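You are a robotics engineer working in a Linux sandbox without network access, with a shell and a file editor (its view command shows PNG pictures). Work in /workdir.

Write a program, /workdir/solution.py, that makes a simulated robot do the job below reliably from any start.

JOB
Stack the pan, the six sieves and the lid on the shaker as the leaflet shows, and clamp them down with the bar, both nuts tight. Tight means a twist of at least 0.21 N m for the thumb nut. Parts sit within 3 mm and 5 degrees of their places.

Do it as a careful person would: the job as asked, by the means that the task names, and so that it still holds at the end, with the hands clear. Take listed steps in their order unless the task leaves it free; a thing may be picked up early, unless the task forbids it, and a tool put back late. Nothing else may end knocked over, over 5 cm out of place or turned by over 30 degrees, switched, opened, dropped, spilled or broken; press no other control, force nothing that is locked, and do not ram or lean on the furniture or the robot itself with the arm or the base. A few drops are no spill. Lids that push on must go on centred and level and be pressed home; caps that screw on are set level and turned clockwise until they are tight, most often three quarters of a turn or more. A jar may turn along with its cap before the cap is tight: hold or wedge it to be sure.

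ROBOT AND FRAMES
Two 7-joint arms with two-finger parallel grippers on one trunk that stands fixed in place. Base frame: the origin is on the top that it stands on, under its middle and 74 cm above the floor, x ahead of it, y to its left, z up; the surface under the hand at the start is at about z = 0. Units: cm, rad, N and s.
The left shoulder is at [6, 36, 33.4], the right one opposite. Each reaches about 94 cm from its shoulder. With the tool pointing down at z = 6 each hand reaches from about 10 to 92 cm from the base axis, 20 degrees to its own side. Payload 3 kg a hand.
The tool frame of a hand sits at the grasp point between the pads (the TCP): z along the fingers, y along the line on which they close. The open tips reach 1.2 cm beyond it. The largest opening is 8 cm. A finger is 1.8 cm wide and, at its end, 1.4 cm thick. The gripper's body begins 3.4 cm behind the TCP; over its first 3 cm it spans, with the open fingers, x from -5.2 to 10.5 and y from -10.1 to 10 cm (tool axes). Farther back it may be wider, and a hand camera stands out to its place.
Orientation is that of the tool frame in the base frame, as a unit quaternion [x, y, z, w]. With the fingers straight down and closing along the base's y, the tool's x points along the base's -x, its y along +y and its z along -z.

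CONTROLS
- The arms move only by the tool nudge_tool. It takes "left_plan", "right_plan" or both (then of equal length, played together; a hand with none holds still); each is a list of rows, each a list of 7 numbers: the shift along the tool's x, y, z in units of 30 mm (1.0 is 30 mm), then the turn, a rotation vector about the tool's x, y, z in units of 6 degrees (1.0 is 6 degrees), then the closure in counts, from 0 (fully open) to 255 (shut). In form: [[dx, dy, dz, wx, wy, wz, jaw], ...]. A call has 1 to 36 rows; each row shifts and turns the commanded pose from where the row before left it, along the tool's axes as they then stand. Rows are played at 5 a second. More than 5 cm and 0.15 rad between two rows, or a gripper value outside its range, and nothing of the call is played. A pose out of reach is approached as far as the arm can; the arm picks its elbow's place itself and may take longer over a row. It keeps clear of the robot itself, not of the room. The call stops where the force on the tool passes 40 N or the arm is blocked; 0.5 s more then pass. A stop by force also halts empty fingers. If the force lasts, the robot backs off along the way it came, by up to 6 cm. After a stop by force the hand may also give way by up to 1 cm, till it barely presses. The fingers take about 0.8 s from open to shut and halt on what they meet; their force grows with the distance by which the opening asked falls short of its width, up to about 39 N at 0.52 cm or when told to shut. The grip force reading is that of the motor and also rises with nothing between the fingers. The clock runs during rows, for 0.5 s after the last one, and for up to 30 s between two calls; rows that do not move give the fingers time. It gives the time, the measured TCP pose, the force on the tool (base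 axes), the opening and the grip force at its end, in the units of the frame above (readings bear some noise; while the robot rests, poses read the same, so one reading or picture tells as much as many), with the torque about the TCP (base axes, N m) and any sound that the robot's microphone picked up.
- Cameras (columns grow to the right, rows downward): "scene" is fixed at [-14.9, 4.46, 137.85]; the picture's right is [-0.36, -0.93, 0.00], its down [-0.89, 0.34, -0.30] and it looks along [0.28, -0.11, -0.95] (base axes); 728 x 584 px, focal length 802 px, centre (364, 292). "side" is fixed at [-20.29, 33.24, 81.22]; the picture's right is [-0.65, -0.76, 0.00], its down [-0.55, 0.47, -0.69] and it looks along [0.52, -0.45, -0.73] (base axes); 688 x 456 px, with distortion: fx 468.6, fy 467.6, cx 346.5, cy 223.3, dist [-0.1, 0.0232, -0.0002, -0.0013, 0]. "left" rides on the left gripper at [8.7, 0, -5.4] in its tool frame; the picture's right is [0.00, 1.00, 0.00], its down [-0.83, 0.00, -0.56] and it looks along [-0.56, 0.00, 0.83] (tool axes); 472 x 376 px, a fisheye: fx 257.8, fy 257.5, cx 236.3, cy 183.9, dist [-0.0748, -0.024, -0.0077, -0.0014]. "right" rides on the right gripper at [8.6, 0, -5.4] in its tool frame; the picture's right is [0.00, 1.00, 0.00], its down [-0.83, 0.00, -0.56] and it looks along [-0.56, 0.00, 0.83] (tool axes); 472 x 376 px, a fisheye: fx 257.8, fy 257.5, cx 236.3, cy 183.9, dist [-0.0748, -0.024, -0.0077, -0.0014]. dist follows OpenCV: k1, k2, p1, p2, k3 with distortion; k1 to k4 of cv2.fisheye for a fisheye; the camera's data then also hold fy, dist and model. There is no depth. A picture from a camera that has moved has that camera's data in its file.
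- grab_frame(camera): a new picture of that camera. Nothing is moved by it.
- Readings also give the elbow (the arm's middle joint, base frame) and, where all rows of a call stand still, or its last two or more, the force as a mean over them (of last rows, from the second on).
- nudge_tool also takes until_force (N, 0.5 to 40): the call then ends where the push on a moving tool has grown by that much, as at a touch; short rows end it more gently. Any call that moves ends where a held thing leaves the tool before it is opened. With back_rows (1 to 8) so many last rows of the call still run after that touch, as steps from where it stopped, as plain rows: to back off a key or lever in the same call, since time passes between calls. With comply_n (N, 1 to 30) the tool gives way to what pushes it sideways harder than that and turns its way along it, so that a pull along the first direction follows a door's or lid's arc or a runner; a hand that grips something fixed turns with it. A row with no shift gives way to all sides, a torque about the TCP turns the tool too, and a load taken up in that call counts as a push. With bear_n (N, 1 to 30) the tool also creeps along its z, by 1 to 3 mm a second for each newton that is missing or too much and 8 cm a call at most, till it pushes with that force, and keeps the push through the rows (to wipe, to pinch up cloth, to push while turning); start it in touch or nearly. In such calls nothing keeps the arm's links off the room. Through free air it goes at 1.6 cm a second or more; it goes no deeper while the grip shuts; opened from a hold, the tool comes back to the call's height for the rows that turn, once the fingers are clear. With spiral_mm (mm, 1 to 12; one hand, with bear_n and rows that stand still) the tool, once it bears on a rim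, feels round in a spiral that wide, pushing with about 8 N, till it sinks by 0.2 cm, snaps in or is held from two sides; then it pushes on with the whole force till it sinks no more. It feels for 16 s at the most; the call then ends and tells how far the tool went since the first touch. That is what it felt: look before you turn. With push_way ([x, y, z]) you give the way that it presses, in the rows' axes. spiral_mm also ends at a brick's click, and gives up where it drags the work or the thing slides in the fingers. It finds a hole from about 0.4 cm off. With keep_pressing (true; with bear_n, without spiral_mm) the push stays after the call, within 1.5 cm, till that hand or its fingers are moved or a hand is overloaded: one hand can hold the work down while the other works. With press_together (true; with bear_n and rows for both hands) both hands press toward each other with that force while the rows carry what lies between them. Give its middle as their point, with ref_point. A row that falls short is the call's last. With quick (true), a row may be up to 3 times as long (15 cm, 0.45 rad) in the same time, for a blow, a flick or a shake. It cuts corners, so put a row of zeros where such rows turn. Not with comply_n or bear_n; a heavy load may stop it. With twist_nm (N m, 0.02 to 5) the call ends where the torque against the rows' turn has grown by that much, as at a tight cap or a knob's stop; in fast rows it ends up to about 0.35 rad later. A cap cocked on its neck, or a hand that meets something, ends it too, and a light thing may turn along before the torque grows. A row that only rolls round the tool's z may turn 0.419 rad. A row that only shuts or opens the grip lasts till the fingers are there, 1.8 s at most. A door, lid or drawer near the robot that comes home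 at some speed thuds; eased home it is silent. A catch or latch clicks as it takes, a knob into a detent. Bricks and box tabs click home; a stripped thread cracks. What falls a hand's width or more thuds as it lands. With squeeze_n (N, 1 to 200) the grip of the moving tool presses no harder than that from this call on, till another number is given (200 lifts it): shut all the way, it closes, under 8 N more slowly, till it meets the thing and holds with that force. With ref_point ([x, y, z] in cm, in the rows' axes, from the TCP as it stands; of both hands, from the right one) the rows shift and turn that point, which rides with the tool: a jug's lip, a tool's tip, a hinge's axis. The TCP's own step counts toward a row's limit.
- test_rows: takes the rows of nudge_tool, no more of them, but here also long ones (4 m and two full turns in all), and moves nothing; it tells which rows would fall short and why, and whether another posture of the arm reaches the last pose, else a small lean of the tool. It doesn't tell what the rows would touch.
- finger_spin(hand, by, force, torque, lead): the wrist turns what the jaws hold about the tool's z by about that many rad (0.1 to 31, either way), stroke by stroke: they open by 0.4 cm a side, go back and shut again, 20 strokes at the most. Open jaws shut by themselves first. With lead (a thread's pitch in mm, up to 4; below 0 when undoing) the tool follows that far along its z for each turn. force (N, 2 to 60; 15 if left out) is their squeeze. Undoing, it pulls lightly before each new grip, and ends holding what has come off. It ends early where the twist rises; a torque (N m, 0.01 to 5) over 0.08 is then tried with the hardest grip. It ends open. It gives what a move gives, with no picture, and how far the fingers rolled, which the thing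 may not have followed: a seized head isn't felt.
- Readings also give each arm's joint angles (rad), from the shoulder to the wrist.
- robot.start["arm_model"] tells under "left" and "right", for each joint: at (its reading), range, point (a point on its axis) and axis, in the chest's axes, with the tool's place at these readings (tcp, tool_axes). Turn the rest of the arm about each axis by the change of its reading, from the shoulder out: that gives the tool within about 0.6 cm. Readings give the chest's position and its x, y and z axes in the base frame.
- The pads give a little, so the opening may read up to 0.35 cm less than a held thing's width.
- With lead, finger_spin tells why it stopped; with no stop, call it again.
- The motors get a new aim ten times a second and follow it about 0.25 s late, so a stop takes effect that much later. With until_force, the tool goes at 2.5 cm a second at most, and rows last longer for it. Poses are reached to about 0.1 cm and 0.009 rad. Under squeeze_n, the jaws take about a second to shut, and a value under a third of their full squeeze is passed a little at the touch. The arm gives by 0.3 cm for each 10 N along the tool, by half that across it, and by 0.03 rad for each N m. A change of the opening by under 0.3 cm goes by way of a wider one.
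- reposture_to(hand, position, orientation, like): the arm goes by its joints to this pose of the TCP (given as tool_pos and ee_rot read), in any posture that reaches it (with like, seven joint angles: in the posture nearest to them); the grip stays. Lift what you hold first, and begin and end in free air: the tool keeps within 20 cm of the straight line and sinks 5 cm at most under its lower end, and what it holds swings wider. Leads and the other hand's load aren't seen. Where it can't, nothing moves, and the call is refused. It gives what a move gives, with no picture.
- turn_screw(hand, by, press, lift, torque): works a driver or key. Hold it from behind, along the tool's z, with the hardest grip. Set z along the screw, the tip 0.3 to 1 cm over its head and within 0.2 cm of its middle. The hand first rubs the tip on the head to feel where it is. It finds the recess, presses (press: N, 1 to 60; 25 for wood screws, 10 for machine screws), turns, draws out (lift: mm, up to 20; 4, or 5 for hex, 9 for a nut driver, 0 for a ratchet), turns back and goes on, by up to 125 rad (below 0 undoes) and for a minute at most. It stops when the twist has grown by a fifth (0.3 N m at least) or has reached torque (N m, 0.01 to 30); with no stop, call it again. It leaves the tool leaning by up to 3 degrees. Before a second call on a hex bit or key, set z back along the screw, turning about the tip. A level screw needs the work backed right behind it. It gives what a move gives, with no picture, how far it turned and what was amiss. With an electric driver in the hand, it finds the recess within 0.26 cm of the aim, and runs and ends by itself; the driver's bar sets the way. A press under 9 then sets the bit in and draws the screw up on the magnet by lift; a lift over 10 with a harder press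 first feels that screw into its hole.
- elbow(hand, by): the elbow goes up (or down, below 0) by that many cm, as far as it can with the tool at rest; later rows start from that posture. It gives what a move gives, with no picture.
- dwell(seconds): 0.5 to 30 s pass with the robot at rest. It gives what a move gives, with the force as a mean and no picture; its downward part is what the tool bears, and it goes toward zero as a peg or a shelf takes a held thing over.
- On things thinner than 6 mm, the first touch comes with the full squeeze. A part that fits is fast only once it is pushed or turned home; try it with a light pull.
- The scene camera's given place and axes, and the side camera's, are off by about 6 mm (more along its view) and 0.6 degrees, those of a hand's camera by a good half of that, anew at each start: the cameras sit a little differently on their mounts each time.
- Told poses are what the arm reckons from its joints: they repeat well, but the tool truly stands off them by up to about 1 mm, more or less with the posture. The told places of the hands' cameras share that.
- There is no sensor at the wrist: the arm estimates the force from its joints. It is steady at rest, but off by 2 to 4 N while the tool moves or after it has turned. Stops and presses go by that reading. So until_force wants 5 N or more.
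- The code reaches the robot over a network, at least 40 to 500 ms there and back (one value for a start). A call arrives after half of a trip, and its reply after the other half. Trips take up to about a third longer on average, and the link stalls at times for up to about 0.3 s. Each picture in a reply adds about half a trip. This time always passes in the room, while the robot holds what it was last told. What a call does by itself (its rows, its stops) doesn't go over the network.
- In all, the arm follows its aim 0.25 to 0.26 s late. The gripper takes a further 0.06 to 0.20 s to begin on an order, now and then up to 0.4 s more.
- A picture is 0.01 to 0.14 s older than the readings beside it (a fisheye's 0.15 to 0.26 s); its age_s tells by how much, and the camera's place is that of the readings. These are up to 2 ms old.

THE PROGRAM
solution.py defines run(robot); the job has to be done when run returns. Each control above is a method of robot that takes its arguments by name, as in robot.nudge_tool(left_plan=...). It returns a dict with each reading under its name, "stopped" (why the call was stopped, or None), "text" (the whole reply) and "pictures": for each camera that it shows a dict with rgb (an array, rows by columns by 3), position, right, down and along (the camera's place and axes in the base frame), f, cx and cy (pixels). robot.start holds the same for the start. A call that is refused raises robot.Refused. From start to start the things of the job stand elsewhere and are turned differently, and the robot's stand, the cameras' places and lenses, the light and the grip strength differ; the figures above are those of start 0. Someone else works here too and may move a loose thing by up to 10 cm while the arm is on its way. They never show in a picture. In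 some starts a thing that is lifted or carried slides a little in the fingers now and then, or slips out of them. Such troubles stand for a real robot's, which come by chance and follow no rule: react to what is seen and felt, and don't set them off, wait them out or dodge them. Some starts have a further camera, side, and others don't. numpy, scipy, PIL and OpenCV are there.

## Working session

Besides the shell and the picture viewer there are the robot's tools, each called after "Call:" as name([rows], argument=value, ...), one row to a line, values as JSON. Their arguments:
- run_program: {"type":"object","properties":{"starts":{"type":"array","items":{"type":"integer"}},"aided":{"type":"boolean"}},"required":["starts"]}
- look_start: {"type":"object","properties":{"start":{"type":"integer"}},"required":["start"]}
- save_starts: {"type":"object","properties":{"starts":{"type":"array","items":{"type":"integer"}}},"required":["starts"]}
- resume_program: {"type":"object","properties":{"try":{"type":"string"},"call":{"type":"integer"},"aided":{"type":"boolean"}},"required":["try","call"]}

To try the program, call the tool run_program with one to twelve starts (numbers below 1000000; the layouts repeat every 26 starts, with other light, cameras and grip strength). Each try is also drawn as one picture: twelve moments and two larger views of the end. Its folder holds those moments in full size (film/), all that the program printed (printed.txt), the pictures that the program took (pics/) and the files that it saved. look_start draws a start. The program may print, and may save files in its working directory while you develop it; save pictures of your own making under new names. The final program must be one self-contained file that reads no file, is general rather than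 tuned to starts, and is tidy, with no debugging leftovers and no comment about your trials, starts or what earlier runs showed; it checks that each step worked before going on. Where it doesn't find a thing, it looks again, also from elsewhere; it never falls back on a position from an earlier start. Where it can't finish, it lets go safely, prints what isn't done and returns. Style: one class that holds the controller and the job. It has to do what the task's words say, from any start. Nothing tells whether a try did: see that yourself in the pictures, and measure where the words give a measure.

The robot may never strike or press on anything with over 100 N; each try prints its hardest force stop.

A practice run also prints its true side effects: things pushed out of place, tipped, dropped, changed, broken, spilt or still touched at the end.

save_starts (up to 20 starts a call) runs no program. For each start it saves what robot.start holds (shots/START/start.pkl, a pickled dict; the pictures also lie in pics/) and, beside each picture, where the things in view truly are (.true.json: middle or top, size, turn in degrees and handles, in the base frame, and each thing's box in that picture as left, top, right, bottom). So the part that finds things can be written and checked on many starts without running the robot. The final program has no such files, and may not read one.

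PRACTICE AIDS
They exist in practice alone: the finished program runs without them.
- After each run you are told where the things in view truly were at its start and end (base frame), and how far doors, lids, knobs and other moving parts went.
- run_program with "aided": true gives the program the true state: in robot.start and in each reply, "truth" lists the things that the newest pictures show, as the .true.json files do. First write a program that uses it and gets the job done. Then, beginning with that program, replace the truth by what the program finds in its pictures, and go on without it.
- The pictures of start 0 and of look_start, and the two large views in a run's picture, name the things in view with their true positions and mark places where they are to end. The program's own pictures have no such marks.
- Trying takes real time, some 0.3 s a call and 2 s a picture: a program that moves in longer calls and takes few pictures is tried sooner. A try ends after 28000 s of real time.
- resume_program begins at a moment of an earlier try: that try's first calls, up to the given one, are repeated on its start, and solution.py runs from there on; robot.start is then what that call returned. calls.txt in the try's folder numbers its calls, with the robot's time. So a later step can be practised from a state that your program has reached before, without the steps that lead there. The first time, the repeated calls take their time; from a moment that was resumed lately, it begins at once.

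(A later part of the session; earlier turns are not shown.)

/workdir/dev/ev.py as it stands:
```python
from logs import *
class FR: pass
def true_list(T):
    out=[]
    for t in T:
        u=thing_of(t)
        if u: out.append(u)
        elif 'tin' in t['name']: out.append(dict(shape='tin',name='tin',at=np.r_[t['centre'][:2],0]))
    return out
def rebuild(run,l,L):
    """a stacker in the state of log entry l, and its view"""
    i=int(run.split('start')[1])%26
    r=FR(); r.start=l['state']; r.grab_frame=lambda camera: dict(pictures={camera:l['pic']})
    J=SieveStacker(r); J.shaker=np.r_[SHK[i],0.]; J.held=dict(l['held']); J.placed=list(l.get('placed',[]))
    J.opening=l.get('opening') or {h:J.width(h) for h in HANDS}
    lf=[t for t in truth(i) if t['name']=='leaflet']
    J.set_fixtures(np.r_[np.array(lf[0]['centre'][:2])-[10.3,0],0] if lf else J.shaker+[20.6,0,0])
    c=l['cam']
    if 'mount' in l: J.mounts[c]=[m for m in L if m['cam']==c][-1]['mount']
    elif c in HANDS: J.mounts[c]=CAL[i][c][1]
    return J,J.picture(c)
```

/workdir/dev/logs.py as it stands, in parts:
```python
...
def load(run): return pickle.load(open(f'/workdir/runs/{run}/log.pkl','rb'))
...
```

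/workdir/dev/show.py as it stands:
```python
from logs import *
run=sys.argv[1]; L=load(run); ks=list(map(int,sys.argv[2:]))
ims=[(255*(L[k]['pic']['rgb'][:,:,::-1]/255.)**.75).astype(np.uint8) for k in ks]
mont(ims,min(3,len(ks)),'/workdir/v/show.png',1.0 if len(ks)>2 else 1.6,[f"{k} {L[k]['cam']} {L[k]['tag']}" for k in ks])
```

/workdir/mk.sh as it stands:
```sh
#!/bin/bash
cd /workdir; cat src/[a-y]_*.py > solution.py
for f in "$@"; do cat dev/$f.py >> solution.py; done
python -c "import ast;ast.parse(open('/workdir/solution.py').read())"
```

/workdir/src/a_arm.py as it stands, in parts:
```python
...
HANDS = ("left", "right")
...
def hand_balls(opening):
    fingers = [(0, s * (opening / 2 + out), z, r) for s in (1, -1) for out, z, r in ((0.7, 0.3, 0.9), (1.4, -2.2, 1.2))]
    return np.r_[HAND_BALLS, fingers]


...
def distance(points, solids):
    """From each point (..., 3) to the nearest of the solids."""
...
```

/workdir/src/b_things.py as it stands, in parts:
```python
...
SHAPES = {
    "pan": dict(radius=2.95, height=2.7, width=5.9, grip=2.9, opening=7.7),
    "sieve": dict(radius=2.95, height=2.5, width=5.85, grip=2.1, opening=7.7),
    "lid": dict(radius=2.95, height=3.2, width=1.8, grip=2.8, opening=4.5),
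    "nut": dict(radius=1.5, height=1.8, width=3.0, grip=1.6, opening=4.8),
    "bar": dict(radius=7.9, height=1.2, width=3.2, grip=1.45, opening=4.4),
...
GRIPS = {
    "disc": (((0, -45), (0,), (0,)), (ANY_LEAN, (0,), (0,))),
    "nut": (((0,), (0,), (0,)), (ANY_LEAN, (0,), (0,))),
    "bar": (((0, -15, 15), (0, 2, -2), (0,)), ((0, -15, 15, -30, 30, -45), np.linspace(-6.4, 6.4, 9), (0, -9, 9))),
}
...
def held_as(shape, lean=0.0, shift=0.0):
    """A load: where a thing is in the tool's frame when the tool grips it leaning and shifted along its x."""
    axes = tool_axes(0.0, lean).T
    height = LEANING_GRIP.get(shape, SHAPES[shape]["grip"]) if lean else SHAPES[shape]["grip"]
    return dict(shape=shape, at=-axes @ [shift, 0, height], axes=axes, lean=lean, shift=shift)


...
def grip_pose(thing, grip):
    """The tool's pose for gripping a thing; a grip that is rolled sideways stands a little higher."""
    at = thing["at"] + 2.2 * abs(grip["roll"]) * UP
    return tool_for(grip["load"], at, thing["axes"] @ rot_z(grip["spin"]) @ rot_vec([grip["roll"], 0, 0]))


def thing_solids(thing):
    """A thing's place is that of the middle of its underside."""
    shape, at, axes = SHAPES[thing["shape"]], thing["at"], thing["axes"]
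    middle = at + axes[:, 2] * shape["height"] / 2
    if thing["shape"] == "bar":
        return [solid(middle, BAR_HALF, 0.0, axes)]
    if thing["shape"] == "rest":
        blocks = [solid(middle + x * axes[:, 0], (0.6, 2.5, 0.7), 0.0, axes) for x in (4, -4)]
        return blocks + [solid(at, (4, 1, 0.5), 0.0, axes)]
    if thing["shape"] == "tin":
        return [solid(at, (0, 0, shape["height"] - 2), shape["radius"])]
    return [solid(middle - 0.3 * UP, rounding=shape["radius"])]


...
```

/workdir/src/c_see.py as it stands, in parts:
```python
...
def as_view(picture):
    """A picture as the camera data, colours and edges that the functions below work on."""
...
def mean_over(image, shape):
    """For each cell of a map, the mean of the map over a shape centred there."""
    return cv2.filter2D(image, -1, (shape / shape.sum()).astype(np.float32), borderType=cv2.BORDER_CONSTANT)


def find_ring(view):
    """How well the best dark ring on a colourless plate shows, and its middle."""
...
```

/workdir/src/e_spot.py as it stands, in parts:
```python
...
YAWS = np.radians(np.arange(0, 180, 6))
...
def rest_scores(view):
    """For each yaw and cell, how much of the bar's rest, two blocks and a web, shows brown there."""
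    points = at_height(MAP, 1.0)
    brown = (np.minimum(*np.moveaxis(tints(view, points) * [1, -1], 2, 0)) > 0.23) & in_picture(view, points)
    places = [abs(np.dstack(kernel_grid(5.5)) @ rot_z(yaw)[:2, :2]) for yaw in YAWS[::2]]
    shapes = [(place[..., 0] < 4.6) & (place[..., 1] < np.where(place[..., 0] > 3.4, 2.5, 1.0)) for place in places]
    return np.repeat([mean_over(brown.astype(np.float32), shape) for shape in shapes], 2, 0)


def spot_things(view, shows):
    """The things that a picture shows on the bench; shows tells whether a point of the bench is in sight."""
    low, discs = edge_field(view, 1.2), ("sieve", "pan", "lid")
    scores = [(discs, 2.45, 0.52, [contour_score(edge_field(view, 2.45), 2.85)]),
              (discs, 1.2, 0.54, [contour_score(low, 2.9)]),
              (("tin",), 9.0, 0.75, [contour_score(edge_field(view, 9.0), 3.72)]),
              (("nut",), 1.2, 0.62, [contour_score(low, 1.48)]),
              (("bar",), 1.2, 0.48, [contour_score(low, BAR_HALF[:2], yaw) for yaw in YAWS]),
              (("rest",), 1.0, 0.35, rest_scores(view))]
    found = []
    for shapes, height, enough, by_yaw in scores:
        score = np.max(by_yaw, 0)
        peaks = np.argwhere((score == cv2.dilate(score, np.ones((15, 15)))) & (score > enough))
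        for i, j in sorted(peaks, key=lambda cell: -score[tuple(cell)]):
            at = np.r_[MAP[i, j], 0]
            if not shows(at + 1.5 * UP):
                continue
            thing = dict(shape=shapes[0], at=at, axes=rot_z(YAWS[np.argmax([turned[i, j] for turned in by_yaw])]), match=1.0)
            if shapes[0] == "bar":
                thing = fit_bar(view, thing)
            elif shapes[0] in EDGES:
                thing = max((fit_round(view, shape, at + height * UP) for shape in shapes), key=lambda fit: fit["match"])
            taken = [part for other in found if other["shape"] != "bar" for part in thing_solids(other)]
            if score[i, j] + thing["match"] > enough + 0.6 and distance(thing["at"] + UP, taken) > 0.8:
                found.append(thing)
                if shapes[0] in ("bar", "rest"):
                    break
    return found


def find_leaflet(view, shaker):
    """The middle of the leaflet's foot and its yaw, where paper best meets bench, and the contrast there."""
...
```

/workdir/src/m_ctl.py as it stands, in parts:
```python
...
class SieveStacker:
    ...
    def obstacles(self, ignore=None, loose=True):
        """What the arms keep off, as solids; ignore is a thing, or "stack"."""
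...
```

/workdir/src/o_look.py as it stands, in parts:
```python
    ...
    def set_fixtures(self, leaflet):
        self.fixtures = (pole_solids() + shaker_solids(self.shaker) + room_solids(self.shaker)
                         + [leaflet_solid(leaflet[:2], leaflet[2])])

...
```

```bash
cd /workdir/dev; python - <<'EOF'
from ev import *
L=load('029_start9')
for k in range(47,57):
    l=L[k]; print(k,l['tag'],[(t['name'],t['at'][:2],round(np.degrees(np.arctan2(t['axes'][1,0],t['axes'][0,0]))),round(t['blur'],2)) for t in l['things'] if t['shape'] in('rest','bar')],[(t['name'],t['centre'],t['yaw']) for t in l['truth'] if 'bar' in t['name']])
EOF
python show.py 029_start9 48 49 51 53
```

```text
47 inspect_seat [('bar', array([44.22, 28.03]), 171, np.float64(0.59)), ('rest', array([42.75, 19.25]), 84, np.float64(0.41))] [('clamp bar', [44.2, 28.0, 0.6], -9.0), ('bar rest', [43.0, 20.0, 0.7], -90.0)]
48 take [('bar', array([44.22, 28.03]), 171, np.float64(0.59)), ('rest', array([42.75, 19.25]), 84, np.float64(0.41))] [('clamp bar', [44.2, 28.0, 0.6], -9.0), ('bar rest', [43.0, 20.0, 0.7], -90.0)]
49 examine [('bar', array([44.22, 28.06]), 171, np.float64(0.38)), ('rest', array([43., 20.]), 96, np.float64(0.4))] [('clamp bar', [44.2, 28.0, 0.6], -9.0), ('bar rest', [43.0, 20.0, 0.7], -90.0)]
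50 take [('bar', array([44.19, 28.08]), 171, np.float64(0.2)), ('rest', array([42.75, 19.75]), 96, np.float64(0.25))] [('clamp bar', [44.2, 28.0, 0.6], -9.0), ('bar rest', [43.0, 20.0, 0.7], -90.0)]
51 examine [('bar', array([44.19, 28.08]), 171, np.float64(0.2)), ('rest', array([42.75, 19.75]), 96, np.float64(0.25))] [('clamp bar', [44.2, 28.0, 0.6], -9.0), ('bar rest', [43.0, 20.0, 0.7], -90.0)]
52 take [('bar', array([44.21, 28.09]), 171, np.float64(0.23)), ('rest', array([42.5, 20. ]), 96, np.float64(0.27))] [('clamp bar', [44.2, 28.0, 0.6], -9.0), ('bar rest', [42.9, 20.0, 0.7], -90.0)]
53 examine [('bar', array([44.21, 28.09]), 171, np.float64(0.23)), ('rest', array([42.5, 20. ]), 96, np.float64(0.27))] [('clamp bar', [44.2, 28.0, 0.6], -9.0), ('bar rest', [42.9, 20.0, 0.7], -90.0)]
54 take [('bar', array([44.05, 28.01]), 171, np.float64(0.23)), ('rest', array([43.25, 19.75]), 84, np.float64(0.27))] [('clamp bar', [44.2, 28.0, 0.6], -9.0), ('bar rest', [42.9, 20.0, 0.7], -90.0)]
55 examine [('bar', array([44.05, 28.01]), 171, np.float64(0.23)), ('rest', array([43.25, 19.75]), 84, np.float64(0.27))] [('clamp bar', [44.2, 28.0, 0.6], -9.0), ('bar rest', [42.9, 20.0, 0.7], -90.0)]
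56 set_aside [('rest', array([43.5 , 19.75]), 84, np.float64(0.34))] [('clamp bar', [40.8, -31.5, 28.7], 149.0)]
```

View /workdir/v/show.png

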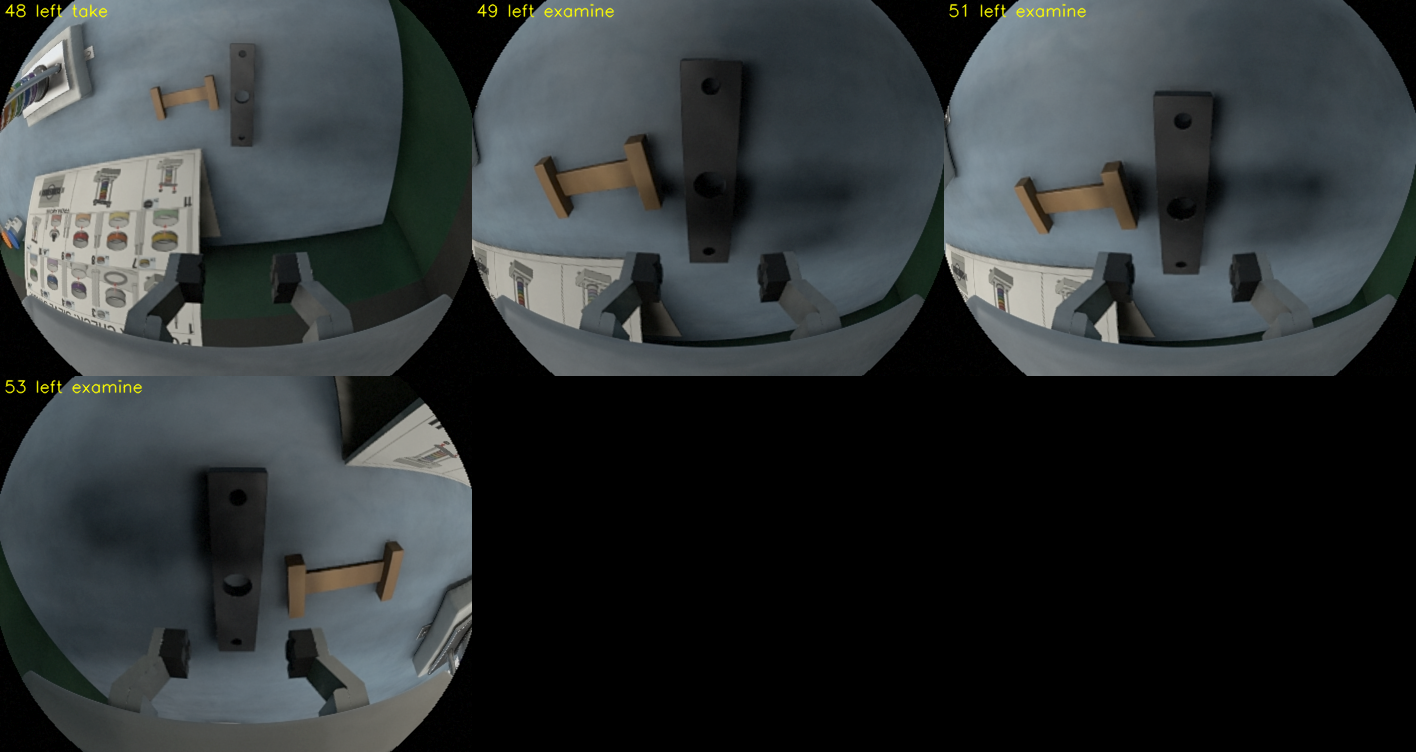

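```bash
cd /workdir; python - <<'EOF'
p='src/e_spot.py'; s=open(p).read()
s=s.replace("for yaw in YAWS[::2]]","for yaw in YAWS]")
s=s.replace("return np.repeat([mean_over(brown.astype(np.float32), shape) for shape in shapes], 2, 0)","return [mean_over(brown.astype(np.float32), shape) for shape in shapes]")
open(p,'w').write(s)
p='src/b_things.py'; s=open(p).read()
s=s.replace("(0.6, 2.5, 0.7), 0.0, axes)","(0.8, 2.7, 0.7), 0.0, axes)")
open(p,'w').write(s)
EOF
./mk.sh w
```

```text
(no output)
```

Call:
run_program(starts=[10,11,16,17,18,19,20,23,24], aided=true)

```text
start 10: the program ran to its end; ended at 970 s after 400 calls; force stops 0; side effects: none; picture: runs/030_start10/film.png
truly, at the start (base frame, cm): catch pan middle [38.6, -9.8, 1.4], turned 7.0 degrees; purple sieve middle [44.2, 1.1, 1.3], turned 41.0 degrees; blue sieve middle [22.3, 20.1, 1.3], turned 121.0 degrees; green sieve middle [45.6, 16.9, 1.3], turned 147.0 degrees; yellow sieve middle [5.7, 19.6, 1.3], turned 32.0 degrees; orange sieve middle [38.4, 45.9, 1.3], turned -28.0 degrees; red sieve middle [36.7, -30.4, 1.3], turned -25.0 degrees; sieve lid middle [14.2, -0.7, 1.6], turned 136.0 degrees; clamp bar middle [52.6, 39.0, 0.6], turned 67.0 degrees; thumb nut middle [8.8, -10.9, 0.9], turned 89.0 degrees; thumb nut middle [49.3, -18.0, 0.9], turned 12.0 degrees; iron powder tin middle [65.0, -38.5, 4.5], turned -96.0 degrees; leaflet middle [61.9, 6.5, 13.3], turned -90.0 degrees
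truly, at the end (base frame, cm): catch pan middle [31.0, 6.4, 6.8], turned -15.0 degrees; purple sieve middle [31.0, 6.4, 8.9], turned 17.0 degrees; blue sieve middle [31.0, 6.4, 10.9], turned 85.0 degrees; green sieve middle [31.0, 6.4, 12.9], turned 108.0 degrees; yellow sieve middle [31.0, 6.5, 14.9], turned 136.0 degrees; orange sieve middle [31.0, 6.6, 16.9], turned -52.0 degrees; red sieve middle [31.0, 6.6, 18.9], turned 10.0 degrees; sieve lid middle [31.0, 6.6, 21.2], turned 157.0 degrees; clamp bar middle [31.1, 6.6, 21.5], turned -90.0 degrees; thumb nut middle [31.0, 0.3, 23.0], turned 27.0 degrees; thumb nut middle [31.0, 12.7, 23.0], turned 164.0 degrees
ASIDE yellow 144
NOTAKE orange 184; NOTAKE orange 186; SLID lid 247 [ 0.06 -0.    0.29] [ 0.  0. -0.]
DROP 264 nudge [52.71, 39.19, 12.6]
The bar slipped out of the left hand.
NOTAKE bar 264; FELT 288 2 True [ 0.13 -0.07 -0.04]
FELT 313 2 True [0.23 0.01 0.37]
NUT True [20, 20, 3] [0.5]
FELT 378 10 False [ 0.07 -0.08  0.92]
NUT True [19, 19, 4] [0.5]
The stack is built and clamped.
clock 970 calls 400 pics 72 cpu 108

start 11: the program ran to its end; ended at 920 s after 321 calls; force stops 0; side effects: none; picture: runs/030_start11/film.png
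truly, at the start (base frame, cm): catch pan middle [28.3, -18.4, 1.4], turned -5.0 degrees; purple sieve middle [29.6, 24.6, 1.3], turned -148.0 degrees; blue sieve middle [19.4, 23.7, 1.3], turned 35.0 degrees; green sieve middle [45.4, -12.4, 1.3], turned -116.0 degrees; yellow sieve middle [45.1, 4.6, 1.3], turned -69.0 degrees; orange sieve middle [15.1, -15.9, 1.3], turned 110.0 degrees; red sieve middle [17.8, -7.5, 1.3], turned -178.0 degrees; sieve lid middle [45.5, -23.3, 1.6], turned 139.0 degrees; clamp bar middle [31.1, 11.9, 0.6], turned 163.0 degrees; thumb nut middle [34.6, -26.4, 0.9], turned 24.0 degrees; thumb nut middle [6.5, -17.7, 0.9], turned -164.0 degrees; leaflet middle [62.2, -4.7, 13.3], turned -90.0 degrees
truly, at the end (base frame, cm): catch pan middle [31.0, -3.5, 6.8], turned 16.0 degrees; purple sieve middle [31.0, -3.5, 8.9], turned -139.0 degrees; blue sieve middle [31.0, -3.5, 10.9], turned 11.0 degrees; green sieve middle [31.1, -3.6, 12.9], turned -126.0 degrees; yellow sieve middle [31.0, -3.5, 14.9], turned 12.0 degrees; orange sieve middle [31.0, -3.5, 16.9], turned 176.0 degrees; red sieve middle [30.9, -3.4, 18.9], turned 128.0 degrees; sieve lid middle [30.9, -3.5, 21.1], turned 98.0 degrees; clamp bar middle [30.9, -3.5, 21.5], turned -90.0 degrees; thumb nut middle [31.0, -9.7, 23.0], turned -15.0 degrees; thumb nut middle [31.0, 2.7, 23.0], turned -126.0 degrees
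ASIDE bar 216
NUT True [20, 19] [0.5]
NUT True [19, 19, 17, 1] [0.5]
The stack is built and clamped.
clock 920 calls 321 pics 60 cpu 87

start 16: the program ran to its end; ended at 1052 s after 320 calls; force stops 0; side effects: none; picture: runs/030_start16/film.png
truly, at the start (base frame, cm): catch pan middle [15.0, 6.2, 1.4], turned -128.0 degrees; purple sieve middle [29.5, 23.6, 1.3], turned -91.0 degrees; blue sieve middle [13.3, 15.8, 1.3], turned -74.0 degrees; green sieve middle [16.0, -11.0, 1.3], turned 62.0 degrees; yellow sieve middle [44.7, 15.4, 1.3], turned 28.0 degrees; orange sieve middle [18.3, 27.5, 1.3], turned 75.0 degrees; red sieve middle [43.4, -8.8, 1.3], turned 35.0 degrees; sieve lid middle [43.7, -24.7, 1.6], turned 3.0 degrees; clamp bar middle [27.3, 44.3, 0.6], turned 154.0 degrees; thumb nut middle [23.2, -11.5, 0.9], turned 86.0 degrees; thumb nut middle [33.1, -18.1, 0.9], turned 146.0 degrees; leaflet middle [61.1, 11.8, 13.3], turned -88.0 degrees; iron powder tin middle [65.0, -38.5, 4.5], turned -96.0 degrees
truly, at the end (base frame, cm): catch pan middle [31.1, 6.5, 6.8], turned -167.0 degrees; purple sieve middle [31.0, 6.4, 8.9], turned -100.0 degrees; blue sieve middle [31.1, 6.5, 10.9], turned -140.0 degrees; green sieve middle [31.1, 6.5, 12.9], turned 8.0 degrees; yellow sieve middle [31.1, 6.5, 14.9], turned -11.0 degrees; orange sieve middle [31.0, 6.4, 16.9], turned -32.0 degrees; red sieve middle [31.0, 6.4, 18.9], turned 88.0 degrees; sieve lid middle [31.0, 6.4, 21.2], turned 42.0 degrees; clamp bar middle [31.0, 6.5, 21.5], turned 90.0 degrees; thumb nut middle [31.0, 0.3, 23.0], turned 63.0 degrees; thumb nut middle [31.0, 12.7, 23.0], turned 139.0 degrees
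ASIDE orange 149
NUT True [20, 20, 10, 16, 1] [0.5]
NUT True [19, 19, 3] [0.5]
The stack is built and clamped.
clock 1052 calls 320 pics 60 cpu 91

start 17: the program ran to its end; ended at 818 s after 314 calls; force stops 0; side effects: none; picture: runs/030_start17/film.png
truly, at the start (base frame, cm): catch pan middle [36.9, -33.2, 1.4], turned 106.0 degrees; purple sieve middle [34.9, 12.5, 1.3], turned 34.0 degrees; blue sieve middle [16.9, 24.2, 1.3], turned 37.0 degrees; green sieve middle [17.3, -23.1, 1.3], turned 15.0 degrees; yellow sieve middle [35.5, 32.8, 1.3], turned -126.0 degrees; orange sieve middle [14.0, 9.2, 1.3], turned -7.0 degrees; red sieve middle [44.2, -11.6, 1.3], turned -98.0 degrees; sieve lid middle [15.5, -6.9, 1.6], turned -111.0 degrees; clamp bar middle [51.9, 27.2, 0.6], turned 7.0 degrees; thumb nut middle [33.4, -14.2, 0.9], turned -112.0 degrees; thumb nut middle [50.1, -30.8, 0.9], turned -120.0 degrees; leaflet middle [59.2, -4.6, 13.3], turned -91.0 degrees
truly, at the end (base frame, cm): catch pan middle [31.1, -3.5, 6.8], turned 145.0 degrees; purple sieve middle [31.1, -3.5, 8.9], turned 28.0 degrees; blue sieve middle [31.1, -3.5, 10.9], turned 83.0 degrees; green sieve middle [31.1, -3.5, 12.9], turned 39.0 degrees; yellow sieve middle [31.1, -3.5, 14.9], turned -162.0 degrees; orange sieve middle [31.1, -3.5, 16.9], turned -43.0 degrees; red sieve middle [31.1, -3.6, 18.9], turned -59.0 degrees; sieve lid middle [31.0, -3.5, 21.1], turned -26.0 degrees; clamp bar middle [31.0, -3.5, 21.6], turned -90.0 degrees; thumb nut middle [33.4, -14.2, 0.9], turned -112.0 degrees; thumb nut middle [31.0, 2.7, 23.0], turned -120.0 degrees
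NOTAKE blue 87; NUT True [17, 17, 4] [0.5]
NOREACH fetch 278
NOREACH fetch 278
Stopped: the nut was not found within reach. Not done: nut.
clock 818 calls 314 pics 70 cpu 103

start 18: the program ran to its end; ended at 553 s after 310 calls; force stops 0; side effects: none; picture: runs/030_start18/film.png
truly, at the start (base frame, cm): catch pan middle [21.3, -1.7, 1.4], turned -115.0 degrees; purple sieve middle [29.3, 35.8, 1.3], turned -97.0 degrees; blue sieve middle [16.4, 19.5, 1.3], turned -149.0 degrees; green sieve middle [20.6, -11.4, 1.3], turned 75.0 degrees; yellow sieve middle [50.8, 49.4, 1.3], turned -85.0 degrees; orange sieve middle [27.3, 50.5, 1.3], turned 129.0 degrees; red sieve middle [35.0, 1.7, 1.3], turned 34.0 degrees; sieve lid middle [37.9, -10.1, 1.6], turned -44.0 degrees; clamp bar middle [43.5, 15.9, 0.6], turned -77.0 degrees; thumb nut middle [48.6, -17.6, 0.9], turned 62.0 degrees; thumb nut middle [25.1, -21.8, 0.9], turned -19.0 degrees; leaflet middle [61.2, 16.2, 13.3], turned -86.0 degrees; iron powder tin middle [65.0, -28.5, 4.5], turned -96.0 degrees; bar rest middle [43.0, 40.0, 0.7], turned -90.0 degrees
truly, at the end (base frame, cm): catch pan middle [31.0, 16.5, 6.8], turned 137.0 degrees; purple sieve middle [31.0, 16.5, 8.9], turned -178.0 degrees; blue sieve middle [30.9, 16.6, 10.9], turned -81.0 degrees; green sieve middle [30.9, 16.6, 12.9], turned 22.0 degrees; yellow sieve middle [31.0, 16.5, 14.9], turned 161.0 degrees; orange sieve middle [31.0, 16.5, 16.9], turned 72.0 degrees; red sieve middle [31.0, 16.6, 18.9], turned 13.0 degrees; sieve lid middle [30.9, 16.6, 21.2], turned -5.0 degrees; clamp bar middle [43.5, 15.9, 0.6], turned -77.0 degrees; thumb nut middle [48.6, -17.6, 0.9], turned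 62.0 degrees; thumb nut middle [25.1, -21.8, 0.9], turned -19.0 degrees
NOTAKE pan 46; NOTAKE pan 48; FELT 77 5 True [ 0.1  -0.22 -0.02]
DROP 131 nudge [21.59, -7.36, 7.75]
The sieve slipped out of the right hand.
NOTAKE green 132; DROP 194 nudge [35.01, 48.38, 10.11]
The sieve slipped out of the left hand.
NOTAKE orange 194; NOREACH fetch 264
NOTAKE bar 270; NOREACH fetch 270
Stopped: the bar was not found within reach. Not done: bar, nut, nut.
clock 553 calls 310 pics 78 cpu 128

start 19: the program ran to its end; ended at 875 s after 331 calls; force stops 0; side effects: none; picture: runs/030_start19/film.png
truly, at the start (base frame, cm): catch pan middle [22.4, -31.2, 1.4], turned 19.0 degrees; purple sieve middle [43.6, 0.8, 1.3], turned 155.0 degrees; blue sieve middle [20.9, 22.3, 1.3], turned 132.0 degrees; green sieve middle [14.8, -21.2, 1.3], turned -45.0 degrees; yellow sieve middle [28.7, 45.9, 1.3], turned 124.0 degrees; orange sieve middle [30.9, 30.9, 1.3], turned -116.0 degrees; red sieve middle [31.9, -13.8, 1.3], turned -11.0 degrees; sieve lid middle [18.5, 4.6, 1.6], turned 103.0 degrees; clamp bar middle [55.0, 36.3, 0.6], turned -21.0 degrees; thumb nut middle [10.7, -3.0, 0.9], turned -169.0 degrees; thumb nut middle [44.6, -16.2, 0.9], turned 114.0 degrees; leaflet middle [60.2, 3.6, 13.3], turned -88.0 degrees; bar rest middle [43.0, 30.0, 0.7], turned -90.0 degrees
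truly, at the end (base frame, cm): catch pan middle [31.0, 6.5, 6.8], turned 58.0 degrees; purple sieve middle [30.9, 6.4, 8.9], turned 131.0 degrees; blue sieve middle [31.0, 6.3, 10.9], turned 93.0 degrees; green sieve middle [30.9, 6.4, 12.9], turned 6.0 degrees; yellow sieve middle [30.9, 6.5, 14.9], turned -95.0 degrees; orange sieve middle [30.9, 6.5, 16.9], turned -93.0 degrees; red sieve middle [30.9, 6.5, 18.9], turned -18.0 degrees; sieve lid middle [30.9, 6.5, 21.2], turned 171.0 degrees; clamp bar middle [30.9, 6.5, 21.5], turned -90.0 degrees; thumb nut middle [31.0, 0.3, 23.0], turned 129.0 degrees; thumb nut middle [31.0, 12.7, 23.0], turned 102.0 degrees
NUT True [20, 19] [0.4]
ASIDE nut 283
NUT True [18, 18, 6] [0.5]
The stack is built and clamped.
clock 875 calls 331 pics 60 cpu 83

start 20: the program ran to its end; ended at 853 s after 303 calls; force stops 0; side effects: none; picture: runs/030_start20/film.png
truly, at the start (base frame, cm): catch pan middle [29.2, -34.0, 1.4], turned 120.0 degrees; purple sieve middle [24.7, 38.2, 1.3], turned -124.0 degrees; blue sieve middle [44.5, 12.3, 1.3], turned 77.0 degrees; green sieve middle [16.6, 3.3, 1.3], turned 164.0 degrees; yellow sieve middle [27.8, 26.3, 1.3], turned -180.0 degrees; orange sieve middle [16.0, 16.1, 1.3], turned 148.0 degrees; red sieve middle [25.9, -15.5, 1.3], turned -65.0 degrees; sieve lid middle [35.3, -9.5, 1.6], turned -68.0 degrees; clamp bar middle [40.1, 28.9, 2.0], turned -54.0 degrees; thumb nut middle [45.8, -9.1, 0.9], turned 39.0 degrees; thumb nut middle [39.4, -18.3, 0.9], turned -122.0 degrees; leaflet middle [61.9, 1.6, 13.3], turned -89.0 degrees; bar rest middle [40.1, 28.9, 0.7], turned -54.0 degrees
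truly, at the end (base frame, cm): catch pan middle [31.1, 6.5, 6.8], turned 140.0 degrees; purple sieve middle [31.1, 6.5, 8.9], turned -158.0 degrees; blue sieve middle [31.0, 6.5, 10.9], turned 158.0 degrees; green sieve middle [31.1, 6.5, 12.9], turned 139.0 degrees; yellow sieve middle [31.0, 6.5, 14.9], turned -171.0 degrees; orange sieve middle [31.0, 6.5, 16.9], turned 82.0 degrees; red sieve middle [31.0, 6.5, 18.9], turned -15.0 degrees; sieve lid middle [31.0, 6.5, 21.1], turned -89.0 degrees; clamp bar middle [31.0, 6.5, 21.5], turned -90.0 degrees; thumb nut middle [31.0, 0.3, 23.0], turned 14.0 degrees; thumb nut middle [31.0, 12.7, 23.0], turned -135.0 degrees
NUT True [17, 17, 3] [0.5]
NUT True [17, 17, 5] [0.5]
The stack is built and clamped.
clock 853 calls 303 pics 57 cpu 77

start 23: the program ran to its end; ended at 939 s after 343 calls; force stops 0; side effects: none; picture: runs/030_start23/film.png
truly, at the start (base frame, cm): catch pan middle [17.3, -8.1, 1.4], turned -43.0 degrees; purple sieve middle [15.0, 5.7, 1.3], turned -48.0 degrees; blue sieve middle [44.6, 4.0, 1.3], turned -18.0 degrees; green sieve middle [39.8, -21.5, 1.3], turned 84.0 degrees; yellow sieve middle [34.4, 25.9, 1.3], turned 86.0 degrees; orange sieve middle [31.7, 16.2, 1.3], turned -30.0 degrees; red sieve middle [20.7, -18.7, 1.3], turned 161.0 degrees; sieve lid middle [36.6, -30.9, 1.6], turned 78.0 degrees; clamp bar middle [43.5, 17.4, 2.0], turned -94.0 degrees; thumb nut middle [22.0, -40.1, 0.9], turned 41.0 degrees; thumb nut middle [42.7, -13.3, 0.9], turned 143.0 degrees; leaflet middle [61.8, -10.9, 13.3], turned -90.0 degrees; bar rest middle [43.5, 17.4, 0.7], turned -94.0 degrees
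truly, at the end (base frame, cm): catch pan middle [31.0, -3.5, 6.8], turned -97.0 degrees; purple sieve middle [31.0, -3.5, 8.9], turned -117.0 degrees; blue sieve middle [31.0, -3.5, 10.9], turned -9.0 degrees; green sieve middle [31.0, -3.6, 12.9], turned 64.0 degrees; yellow sieve middle [30.9, -3.5, 14.9], turned 5.0 degrees; orange sieve middle [30.9, -3.5, 16.9], turned -21.0 degrees; red sieve middle [31.0, -3.5, 18.9], turned 86.0 degrees; sieve lid middle [31.0, -3.5, 21.1], turned -6.0 degrees; clamp bar middle [31.0, -3.5, 21.5], turned -90.0 degrees; thumb nut middle [31.0, -9.7, 23.0], turned -48.0 degrees; thumb nut middle [31.0, 2.7, 23.0], turned 121.0 degrees
NOTAKE red 178; NOTAKE red 180; NUT True [19, 19, 1] [0.5]
ASIDE nut 297
NUT True [17, 17, 4] [0.5]
The stack is built and clamped.
clock 939 calls 343 pics 64 cpu 94

start 24: the program ran to its end; ended at 981 s after 339 calls; force stops 0; side effects: none; picture: runs/030_start24/film.png
truly, at the start (base frame, cm): catch pan middle [10.2, -14.3, 1.4], turned -52.0 degrees; purple sieve middle [22.4, 13.5, 1.3], turned -148.0 degrees; blue sieve middle [35.3, 28.2, 1.3], turned -81.0 degrees; green sieve middle [22.5, -28.4, 1.3], turned 80.0 degrees; yellow sieve middle [45.2, -1.5, 1.3], turned 57.0 degrees; orange sieve middle [17.9, -0.6, 1.3], turned -127.0 degrees; red sieve middle [43.7, -37.0, 1.3], turned 20.0 degrees; sieve lid middle [20.1, -14.8, 1.6], turned -8.0 degrees; clamp bar middle [45.3, 15.5, 2.0], turned -82.0 degrees; thumb nut middle [35.1, -32.2, 0.9], turned 47.0 degrees; thumb nut middle [45.2, -11.2, 0.9], turned -48.0 degrees; leaflet middle [60.7, -14.3, 13.3], turned -90.0 degrees; bar rest middle [45.3, 15.5, 0.7], turned -82.0 degrees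; iron powder tin middle [65.0, -53.5, 4.5], turned -96.0 degrees
truly, at the end (base frame, cm): catch pan middle [31.0, -8.5, 6.8], turned -75.0 degrees; purple sieve middle [31.0, -8.5, 8.9], turned -138.0 degrees; blue sieve middle [31.0, -8.4, 10.9], turned -131.0 degrees; green sieve middle [31.0, -8.4, 12.9], turned 104.0 degrees; yellow sieve middle [31.0, -8.5, 14.9], turned 35.0 degrees; orange sieve middle [30.9, -8.6, 16.9], turned -136.0 degrees; red sieve middle [30.9, -8.6, 18.9], turned 74.0 degrees; sieve lid middle [31.0, -8.5, 21.2], turned -62.0 degrees; clamp bar middle [31.0, -8.5, 21.6], turned -90.0 degrees; thumb nut middle [31.0, -2.3, 23.0], turned 16.0 degrees; thumb nut middle [31.0, -14.7, 23.0], turned 13.0 degrees
UNSEATED pan 59 (array([-0.13,  0.11,  0.26]), 'tilt', np.float64(1.0), 'match', 0.6)
NOTAKE yellow 134; ASIDE nut 258
NUT True [19, 18] [0.5]
NUT True [19, 19] [0.5]
The stack is built and clamped.
clock 980 calls 339 pics 62 cpu 89
```

```bash
cd /workdir; grep -n "FIND nut" -A6 runs/030_start17/moves.txt | cut -c1-200 | tail -50; awk '/FIND bar/{f=1} f' runs/030_start18/moves.txt | grep -v "repos\|note + \[\] - \[\]" | cut -c1-200 | head -50; ls dev
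```

```text
372:FIND nut nut[ 50.1 -30.7] {} None
373-241 repos l [49.65, 12.18, 48.6] w 4.39 F [-1.3, 0.4, -0.1] t499 dt2.6 dq0.03  
374-242 repos l [19.74, 35.98, 73.35] w 4.39 F [-0.5, -1.6, 0.2] t502 dt3.1 dq0.01  
375-243 repos r [50.15, -30.73, 29.57] w 7.09 F [0.9, 0.2, 1.1] t505 dt3.0 dq0.03  
376-REACH fetch ('right', array([ 50.13, -30.74,   1.6 ]), 'lean', 0, True, array([ 0.,  0., 28.]), np.float64(3.9)) cpu 0.2
377-244 PIC 51 right take
378-   note + [] - []
--
423:FIND nut nut[ 33.5 -14.1] {} None
424-REACH fetch None cpu 0.1
425-!! NOREACH fetch 278
426:FIND nut nut[ 33.5 -14.1] {} 3
427-REACH fetch None cpu 0.1
428-!! NOREACH fetch 278
429-279 repos r [19.67, -35.98, 73.33] w 4.17 F [-0.5, 1.0, -0.3] t731 dt3.4 dq0.01  
430-280 PIC 55 scene searches
431-   note + [] - []
432-281 PIC 56 left searches
FIND bar bar[43.5 16.1] {} None
REACH fetch None cpu 0.5
!! NOREACH fetch 264
FIND bar bar[65.5 48. ] {} None
REACH fetch ('left', array([63.83, 48.26,  2.48]), 'lean', 0, False, array([ 0.,  0., 28.]), np.float64(4.8)) cpu 0.2
267 PIC 61 left take
268 nudge l [63.85, 48.25, 9.55] w 4.41 F [0.6, -2.9, -1.8] t462 dt3.1  
269 PIC 62 left examine
EXAMINE False bar[65.5 48. ] [65.51 48.04  0.79] TRUE-fit [-21.98 -32.15  -0.79] tilt 0
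270 nudge l [63.84, 48.22, 30.46] w 4.41 F [1.3, -2.4, -4.1] t465 dt3.4  
TAKE bar False
!! NOTAKE bar
FIND bar bar[43.5 16.1] {} 3
REACH fetch None cpu 0.1
!! NOREACH fetch 270
272 PIC 63 scene searches
273 PIC 64 left searches
274 PIC 65 right searches
REACH look_at ('left', array([25.5 ,  1.52, 30.  ]), 'lean', None, None, array([0., 0., 0.]), np.float64(4.3)) cpu 0.1
276 PIC 66 left look_at
REACH look_at ('left', array([41.82,  7.79, 30.  ]), 'lean', None, None, array([0., 0., 0.]), np.float64(3.9)) cpu 0.1
278 PIC 67 left look_at
REACH look_at ('left', array([46.69, 12.38, 30.  ]), 'lean', None, None, array([0., 0., 0.]), np.float64(3.7)) cpu 0.1
280 PIC 68 left look_at
REACH look_at ('right', array([25.5 , 31.52, 30.  ]), 'lean', None, None, array([0., 0., 0.]), np.float64(4.8)) cpu 0.2
284 PIC 69 right look_at
REACH look_at ('left', array([41.82, 37.79, 30.  ]), 'lean', None, None, array([0., 0., 0.]), np.float64(4.0)) cpu 0.2
289 PIC 70 left look_at
REACH look_at ('left', array([42.1 , 37.79, 30.  ]), 'lean', None, None, array([0., 0., 0.]), np.float64(3.7)) cpu 0.1
291 PIC 71 left look_at
REACH look_at ('left', array([ 19.23, -12.62,  30.  ]), 'lean', None, None, array([0., 0., 0.]), np.float64(3.9)) cpu 0.1
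294 PIC 72 left look_at
REACH look_at ('left', array([ 37.23, -12.62,  30.  ]), 'lean', None, None, array([0., 0., 0.]), np.float64(3.8)) cpu 0.1
296 PIC 73 left look_at
REACH look_at ('left', array([ 46.69, -12.62,  30.  ]), 'lean', None, None, array([0., 0., 0.]), np.float64(3.7)) cpu 0.2
298 PIC 74 left look_at
REACH look_at ('right', array([24.54, 36.46, 30.  ]), 'lean', None, None, array([0., 0., 0.]), np.float64(5.1)) cpu 0.1
302 PIC 75 right look_at
REACH look_at ('left', array([37.23, 45.66, 30.  ]), 'lean', None, None, array([0., 0., 0.]), np.float64(4.3)) cpu 0.1
307 PIC 76 left look_at
REACH look_at ('left', array([46.69, 45.66, 30.  ]), 'lean', None, None, array([0., 0., 0.]), np.float64(3.7)) cpu 0.1
309 PIC 77 left look_at
!! clock 553 calls 310 pics 78 cpu 128
a1.py
a2.py
a3.py
a4.py
a5.py
a6.py
a7.py
a8.py
a9.py
aid.py
b1.py
ba.py
bands.pkl
c1.py
c2.py
c3.py
calib.pkl
cams4.pkl
e.py
e2.py
e3.py
e4.py
ev.py
fit.py
geo.py
kin.py
lib.py
logs.py
p1.py
p2.py
r1.pkl
r2.pkl
rig.py
show.py
sr1.pkl
sr2.pkl
t1.py
t10.py
t2.py
t3.py
t4.py
t5.py
t6.py
t7.py
t8.py
t9.py
u1.py
u2.py
u3.py
u4.py
u5.py
u6.py
v1.py
v2.py
v3.py
v4.py
w.py
w1.py
w2.py
w3.py
w4.py
w5.py
w6.py
x1.py
x2.py
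x3.py
y0.py
y1.py
y2.py
y3.py
y4.py
y5.py
z1.py
z2.py
z3.py
z4.py
z5.py
```

```bash
cd /workdir; grep -n "finge" -B3 runs/030_start16/moves.txt | cut -c1-260 | head -60;
```

```text
396-253 nudge l [30.92, 12.65, 26.32] w 2.86 F [0.1, -0.2, -0.6] t454 dt0.9  
397-254 nudge l [30.97, 12.69, 24.5] w 2.86 F [-0.6, 1.1, 0.8] t458 dt3.7 stopped in row 15 (left hand): the force on the tool changed by as much as was asked; the  
398-TOUCH True [ 0.07  0.06 -0.01]
399:255 finge l [30.96, 12.66, 24.01] w 4.47 F [-0.3, 2.2, 0.2] t524 dt65.7  ['fingers rolled: 19.548', 'strokes: 7']
400-256 nudge l [30.96, 12.66, 24.0] w 4.78 F [-0.1, 2.3, 0.0] t525 dt1.4  
401-257 nudge l [30.98, 12.66, 24.05] w 4.78 F [0.8, 2.2, 0.2] t529 dt3.8  
402-258 nudge l [30.99, 12.68, 24.01] w 4.78 F [0.6, 1.2, 0.5] t534 dt4.5  
403:259 finge l [31.07, 12.67, 23.79] w 4.55 F [-0.1, 1.8, 0.2] t602 dt68.9  ['fingers rolled: 19.548', 'strokes: 7']
404-260 nudge l [31.07, 12.67, 23.78] w 4.86 F [-0.1, 1.8, 0.2] t604 dt1.4  
405-261 nudge l [31.04, 12.65, 23.76] w 4.86 F [0.8, 1.7, -0.8] t608 dt3.6  
406-262 nudge l [31.07, 12.62, 23.71] w 4.86 F [0.0, 1.7, 0.3] t612 dt4.3  
407:263 finge l [30.92, 12.7, 24.01] w 4.58 F [-0.6, 1.2, -0.1] t692 dt80.5  ['fingers rolled: 9.739', 'strokes: 10']
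408-264 nudge l [30.92, 12.7, 24.01] w 4.76 F [-0.4, 1.1, -0.1] t694 dt1.3  
409-265 nudge l [30.92, 12.68, 24.02] w 4.76 F [-1.5, 1.4, 1.6] t695 dt1.1  
410-266 nudge l [30.99, 12.7, 23.99] w 4.76 F [-0.4, 0.0, -0.8] t696 dt1.3  
411:267 finge l [30.95, 12.7, 24.51] w 4.47 F [1.4, 2.0, -0.3] t770 dt74.4  ['fingers rolled: 16.074', 'strokes: 7']
412-268 nudge l [30.95, 12.7, 24.5] w 4.76 F [1.5, 2.0, -0.2] t771 dt0.9  
413-269 nudge l [30.97, 12.67, 24.47] w 4.76 F [1.2, 1.3, -0.9] t774 dt2.9  
414-270 nudge l [30.95, 12.68, 24.5] w 4.76 F [-0.6, 0.7, -0.8] t778 dt3.3  
415:271 finge l [30.96, 12.67, 24.53] w 4.47 F [1.1, 1.2, -0.4] t804 dt26.0 the twist at the wrist rose to the torque asked for ['fingers rolled: 1.1', 'strokes: 4', 'stopped: the twist at the wrist rose to the torque asked for']
--
453-297 nudge l [30.87, 0.23, 26.27] w 2.91 F [-1.2, 0.9, 0.6] t837 dt0.8  
454-298 nudge l [30.98, 0.28, 24.51] w 2.91 F [1.0, 0.7, 0.2] t841 dt3.6 stopped in row 15 (left hand): the force on the tool changed by as much as was asked; the  
455-TOUCH True [0.05 0.09 0.  ]
456:299 finge l [30.93, 0.34, 24.12] w 4.55 F [2.4, -0.3, -1.4] t907 dt66.2  ['fingers rolled: 19.024', 'strokes: 7']
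457-300 nudge l [30.93, 0.34, 24.12] w 5.07 F [2.4, -0.2, -1.5] t908 dt0.9  
458-301 nudge l [30.96, 0.31, 24.15] w 4.76 F [2.5, -0.3, -0.6] t911 dt3.5  
459-302 nudge l [30.95, 0.31, 24.14] w 4.76 F [1.1, -0.6, -0.3] t915 dt3.5  
460:303 finge l [30.99, 0.25, 23.78] w 4.5 F [2.0, 0.1, -0.9] t980 dt65.6  ['fingers rolled: 19.024', 'strokes: 7']
461-304 nudge l [30.99, 0.25, 23.78] w 4.81 F [1.8, 0.1, -0.9] t982 dt1.3  
462-305 nudge l [30.98, 0.23, 23.72] w 4.81 F [1.6, 1.4, -0.9] t985 dt3.5  
463-306 nudge l [31.0, 0.24, 23.72] w 4.81 F [1.9, 0.2, -0.6] t989 dt3.7  
464:307 finge l [31.01, 0.1, 23.92] w 4.55 F [0.7, -0.9, -0.2] t1034 dt44.5 the twist at the wrist rose to the torque asked for ['fingers rolled: 3.403', 'strokes: 6', 'stopped: the twist at the wrist rose to the torque asked for']
```

```bash
cd /workdir/dev; cat > c4.py <<'EOF'
from ev import *
def state(run,k):
    L=load(run); l=L[k]; J,v=rebuild(run,l,L); J.things=[dict(t) for t in l['things']]; J.shaker=l['shaker']; J.shaker_for=l['shaker_for']; J.held={h:None for h in HANDS}
    v0=rebuild(run,L[0],L)[1]; c,ring=find_ring(as_view(L[0]['pic'])); foot,_=find_leaflet(as_view(L[0]['pic']),np.r_[ring,0]); J.set_fixtures(foot+np.r_[J.shaker[:2]-ring,0]); J.foot=foot+np.r_[J.shaker[:2]-ring,0]
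    return J,L
if __name__=='__main__':
  for run,k,name,off in (('030_start17',55,'nut',-6.2),('030_start18',63,'bar',0)):
    J,L=state(run,k); print(J.shaker,J.foot,[(t['name'],t['at'],round(np.degrees(np.arctan2(t['axes'][1,0],t['axes'][0,0]))),round(t['blur'],2)) for t in J.things])
    t=[t for t in J.things if t['name']==name][0]
    shape=t['shape']; leans,shifts,rolls=GRIPS[shape if shape in GRIPS else 'disc'][1]
    res=[]
    for lean,shift,spin,roll in product(np.radians(leans),shifts,np.radians((0,180) if shape=='bar' else range(0,360,10)),np.radians(rolls)):
        g=dict(load=held_as(shape,lean,shift),spin=spin,roll=roll); p,a=grip_pose(t,g); tb=hand_balls(SHAPES[shape]['opening']); b=p+tb[:,:3]@a.T
        S=J.obstacles(t); d=np.array([distance(b,[s])-tb[:,3] for s in S]); i,j=np.unravel_index(d.argmin(),d.shape)
        res.append((d.min().round(2),round(np.degrees(lean)),shift,round(np.degrees(spin)),round(np.degrees(roll)),'solid',S[i][:6].round(1),'ball',tb[j]))
    for r in sorted(res,key=lambda r:-r[0])[:10]: print(*r)
EOF
python c4.py; python show.py 030_start17 55 56 57 58 59 60; cp ../v/show.png ../v/s17.png;  python show.py 030_start18 63 67 68 70 73 62
```

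```text
[30.94 -3.54  0.  ] [49.44 -3.54 -0.04] [('tin', array([ 65. , -48.5,   0. ]), 0, np.float64(0.55)), ('nut', array([ 33.45, -14.14,   0.  ]), 0, np.float64(0.22)), ('rest', array([43., 19.,  0.]), 90, np.float64(0.16))]
0.25 22 0 100 0 solid [30.9 -3.5  0.   1.  10.   0.8] ball [0.  3.1 0.3 0.9]
0.22 30 0 100 0 solid [30.9 -3.5  0.   1.  10.   0.8] ball [0.  3.1 0.3 0.9]
0.19 -55 0 280 0 solid [30.9 -3.5  0.   1.  10.   0.8] ball [ 0.  -3.1  0.3  0.9]
0.05 22 0 110 0 solid [30.9 -3.5  0.   7.   8.5  4.5] ball [ 0.  -3.1  0.3  0.9]
0.02 30 0 110 0 solid [30.9 -3.5  0.   7.   8.5  4.5] ball [ 0.  -3.1  0.3  0.9]
-0.07 -55 0 290 0 solid [30.9 -3.5  0.   7.   8.5  4.5] ball [0.  3.1 0.3 0.9]
-0.18 -55 0 270 0 solid [30.9 -3.5  0.   1.  10.   0.8] ball [ 0.  -3.1  0.3  0.9]
-0.19 22 0 90 0 solid [30.9 -3.5  0.   1.  10.   0.8] ball [0.  3.1 0.3 0.9]
-0.2 30 0 90 0 solid [30.9 -3.5  0.   1.  10.   0.8] ball [0.  3.1 0.3 0.9]
-0.27 -55 0 250 0 solid [30.9 -3.5  0.   1.  10.   0.8] ball [ 0.  -3.1  0.3  0.9]
[30.96 16.52 -0.  ] [51.46 15.02  0.07] [('tin', array([ 64.5 , -28.25,   0.  ]), 0, np.float64(0.78)), ('nut', array([ 48.49, -17.42,   0.  ]), 0, np.float64(0.41)), ('nut', array([ 24.87, -21.75,   0.  ]), 0, 0.6), ('bar', array([43.48, 16.13, -0.13]), 103, np.float64(0.24)), ('rest', array([42., 40.,  0.]), 90, np.float64(0.35))]
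0.54 -30 6.4 180 9 solid [69.2 16.3  7.4 10.  21.  16.4] ball [ 0.   8.6 -5.2  1.9]
0.54 30 -6.4 0 -9 solid [69.2 16.3  7.4 10.  21.  16.4] ball [ 0.  -8.6 -5.2  1.9]
-0.02 -45 4.800000000000001 180 9 solid [31.  16.5  0.   7.   8.5  4.5] ball [ 0.   -6.45 -5.2   1.9 ]
-0.13 0 -6.4 180 -9 solid [69.2 16.3  7.4 10.  21.  16.4] ball [ 0.   8.6 -5.2  1.9]
-0.13 0 6.4 0 9 solid [69.2 16.3  7.4 10.  21.  16.4] ball [ 0.  -8.6 -5.2  1.9]
-0.18 -45 6.4 180 9 solid [69.2 16.3  7.4 10.  21.  16.4] ball [ 0.   8.6 -5.2  1.9]
-0.19 -15 6.4 0 9 solid [31.  16.5  0.   7.   8.5  4.5] ball [ 0.   3.6 -2.2  1.2]
-0.19 15 -6.4 180 -9 solid [31.  16.5  0.   7.   8.5  4.5] ball [ 0.  -3.6 -2.2  1.2]
-0.24 -15 4.800000000000001 0 9 solid [69.2 16.3  7.4 10.  21.  16.4] ball [ 0.  -8.6 -5.2  1.9]
-0.24 15 -4.800000000000001 180 -9 solid [69.2 16.3  7.4 10.  21.  16.4] ball [ 0.   8.6 -5.2  1.9]
```

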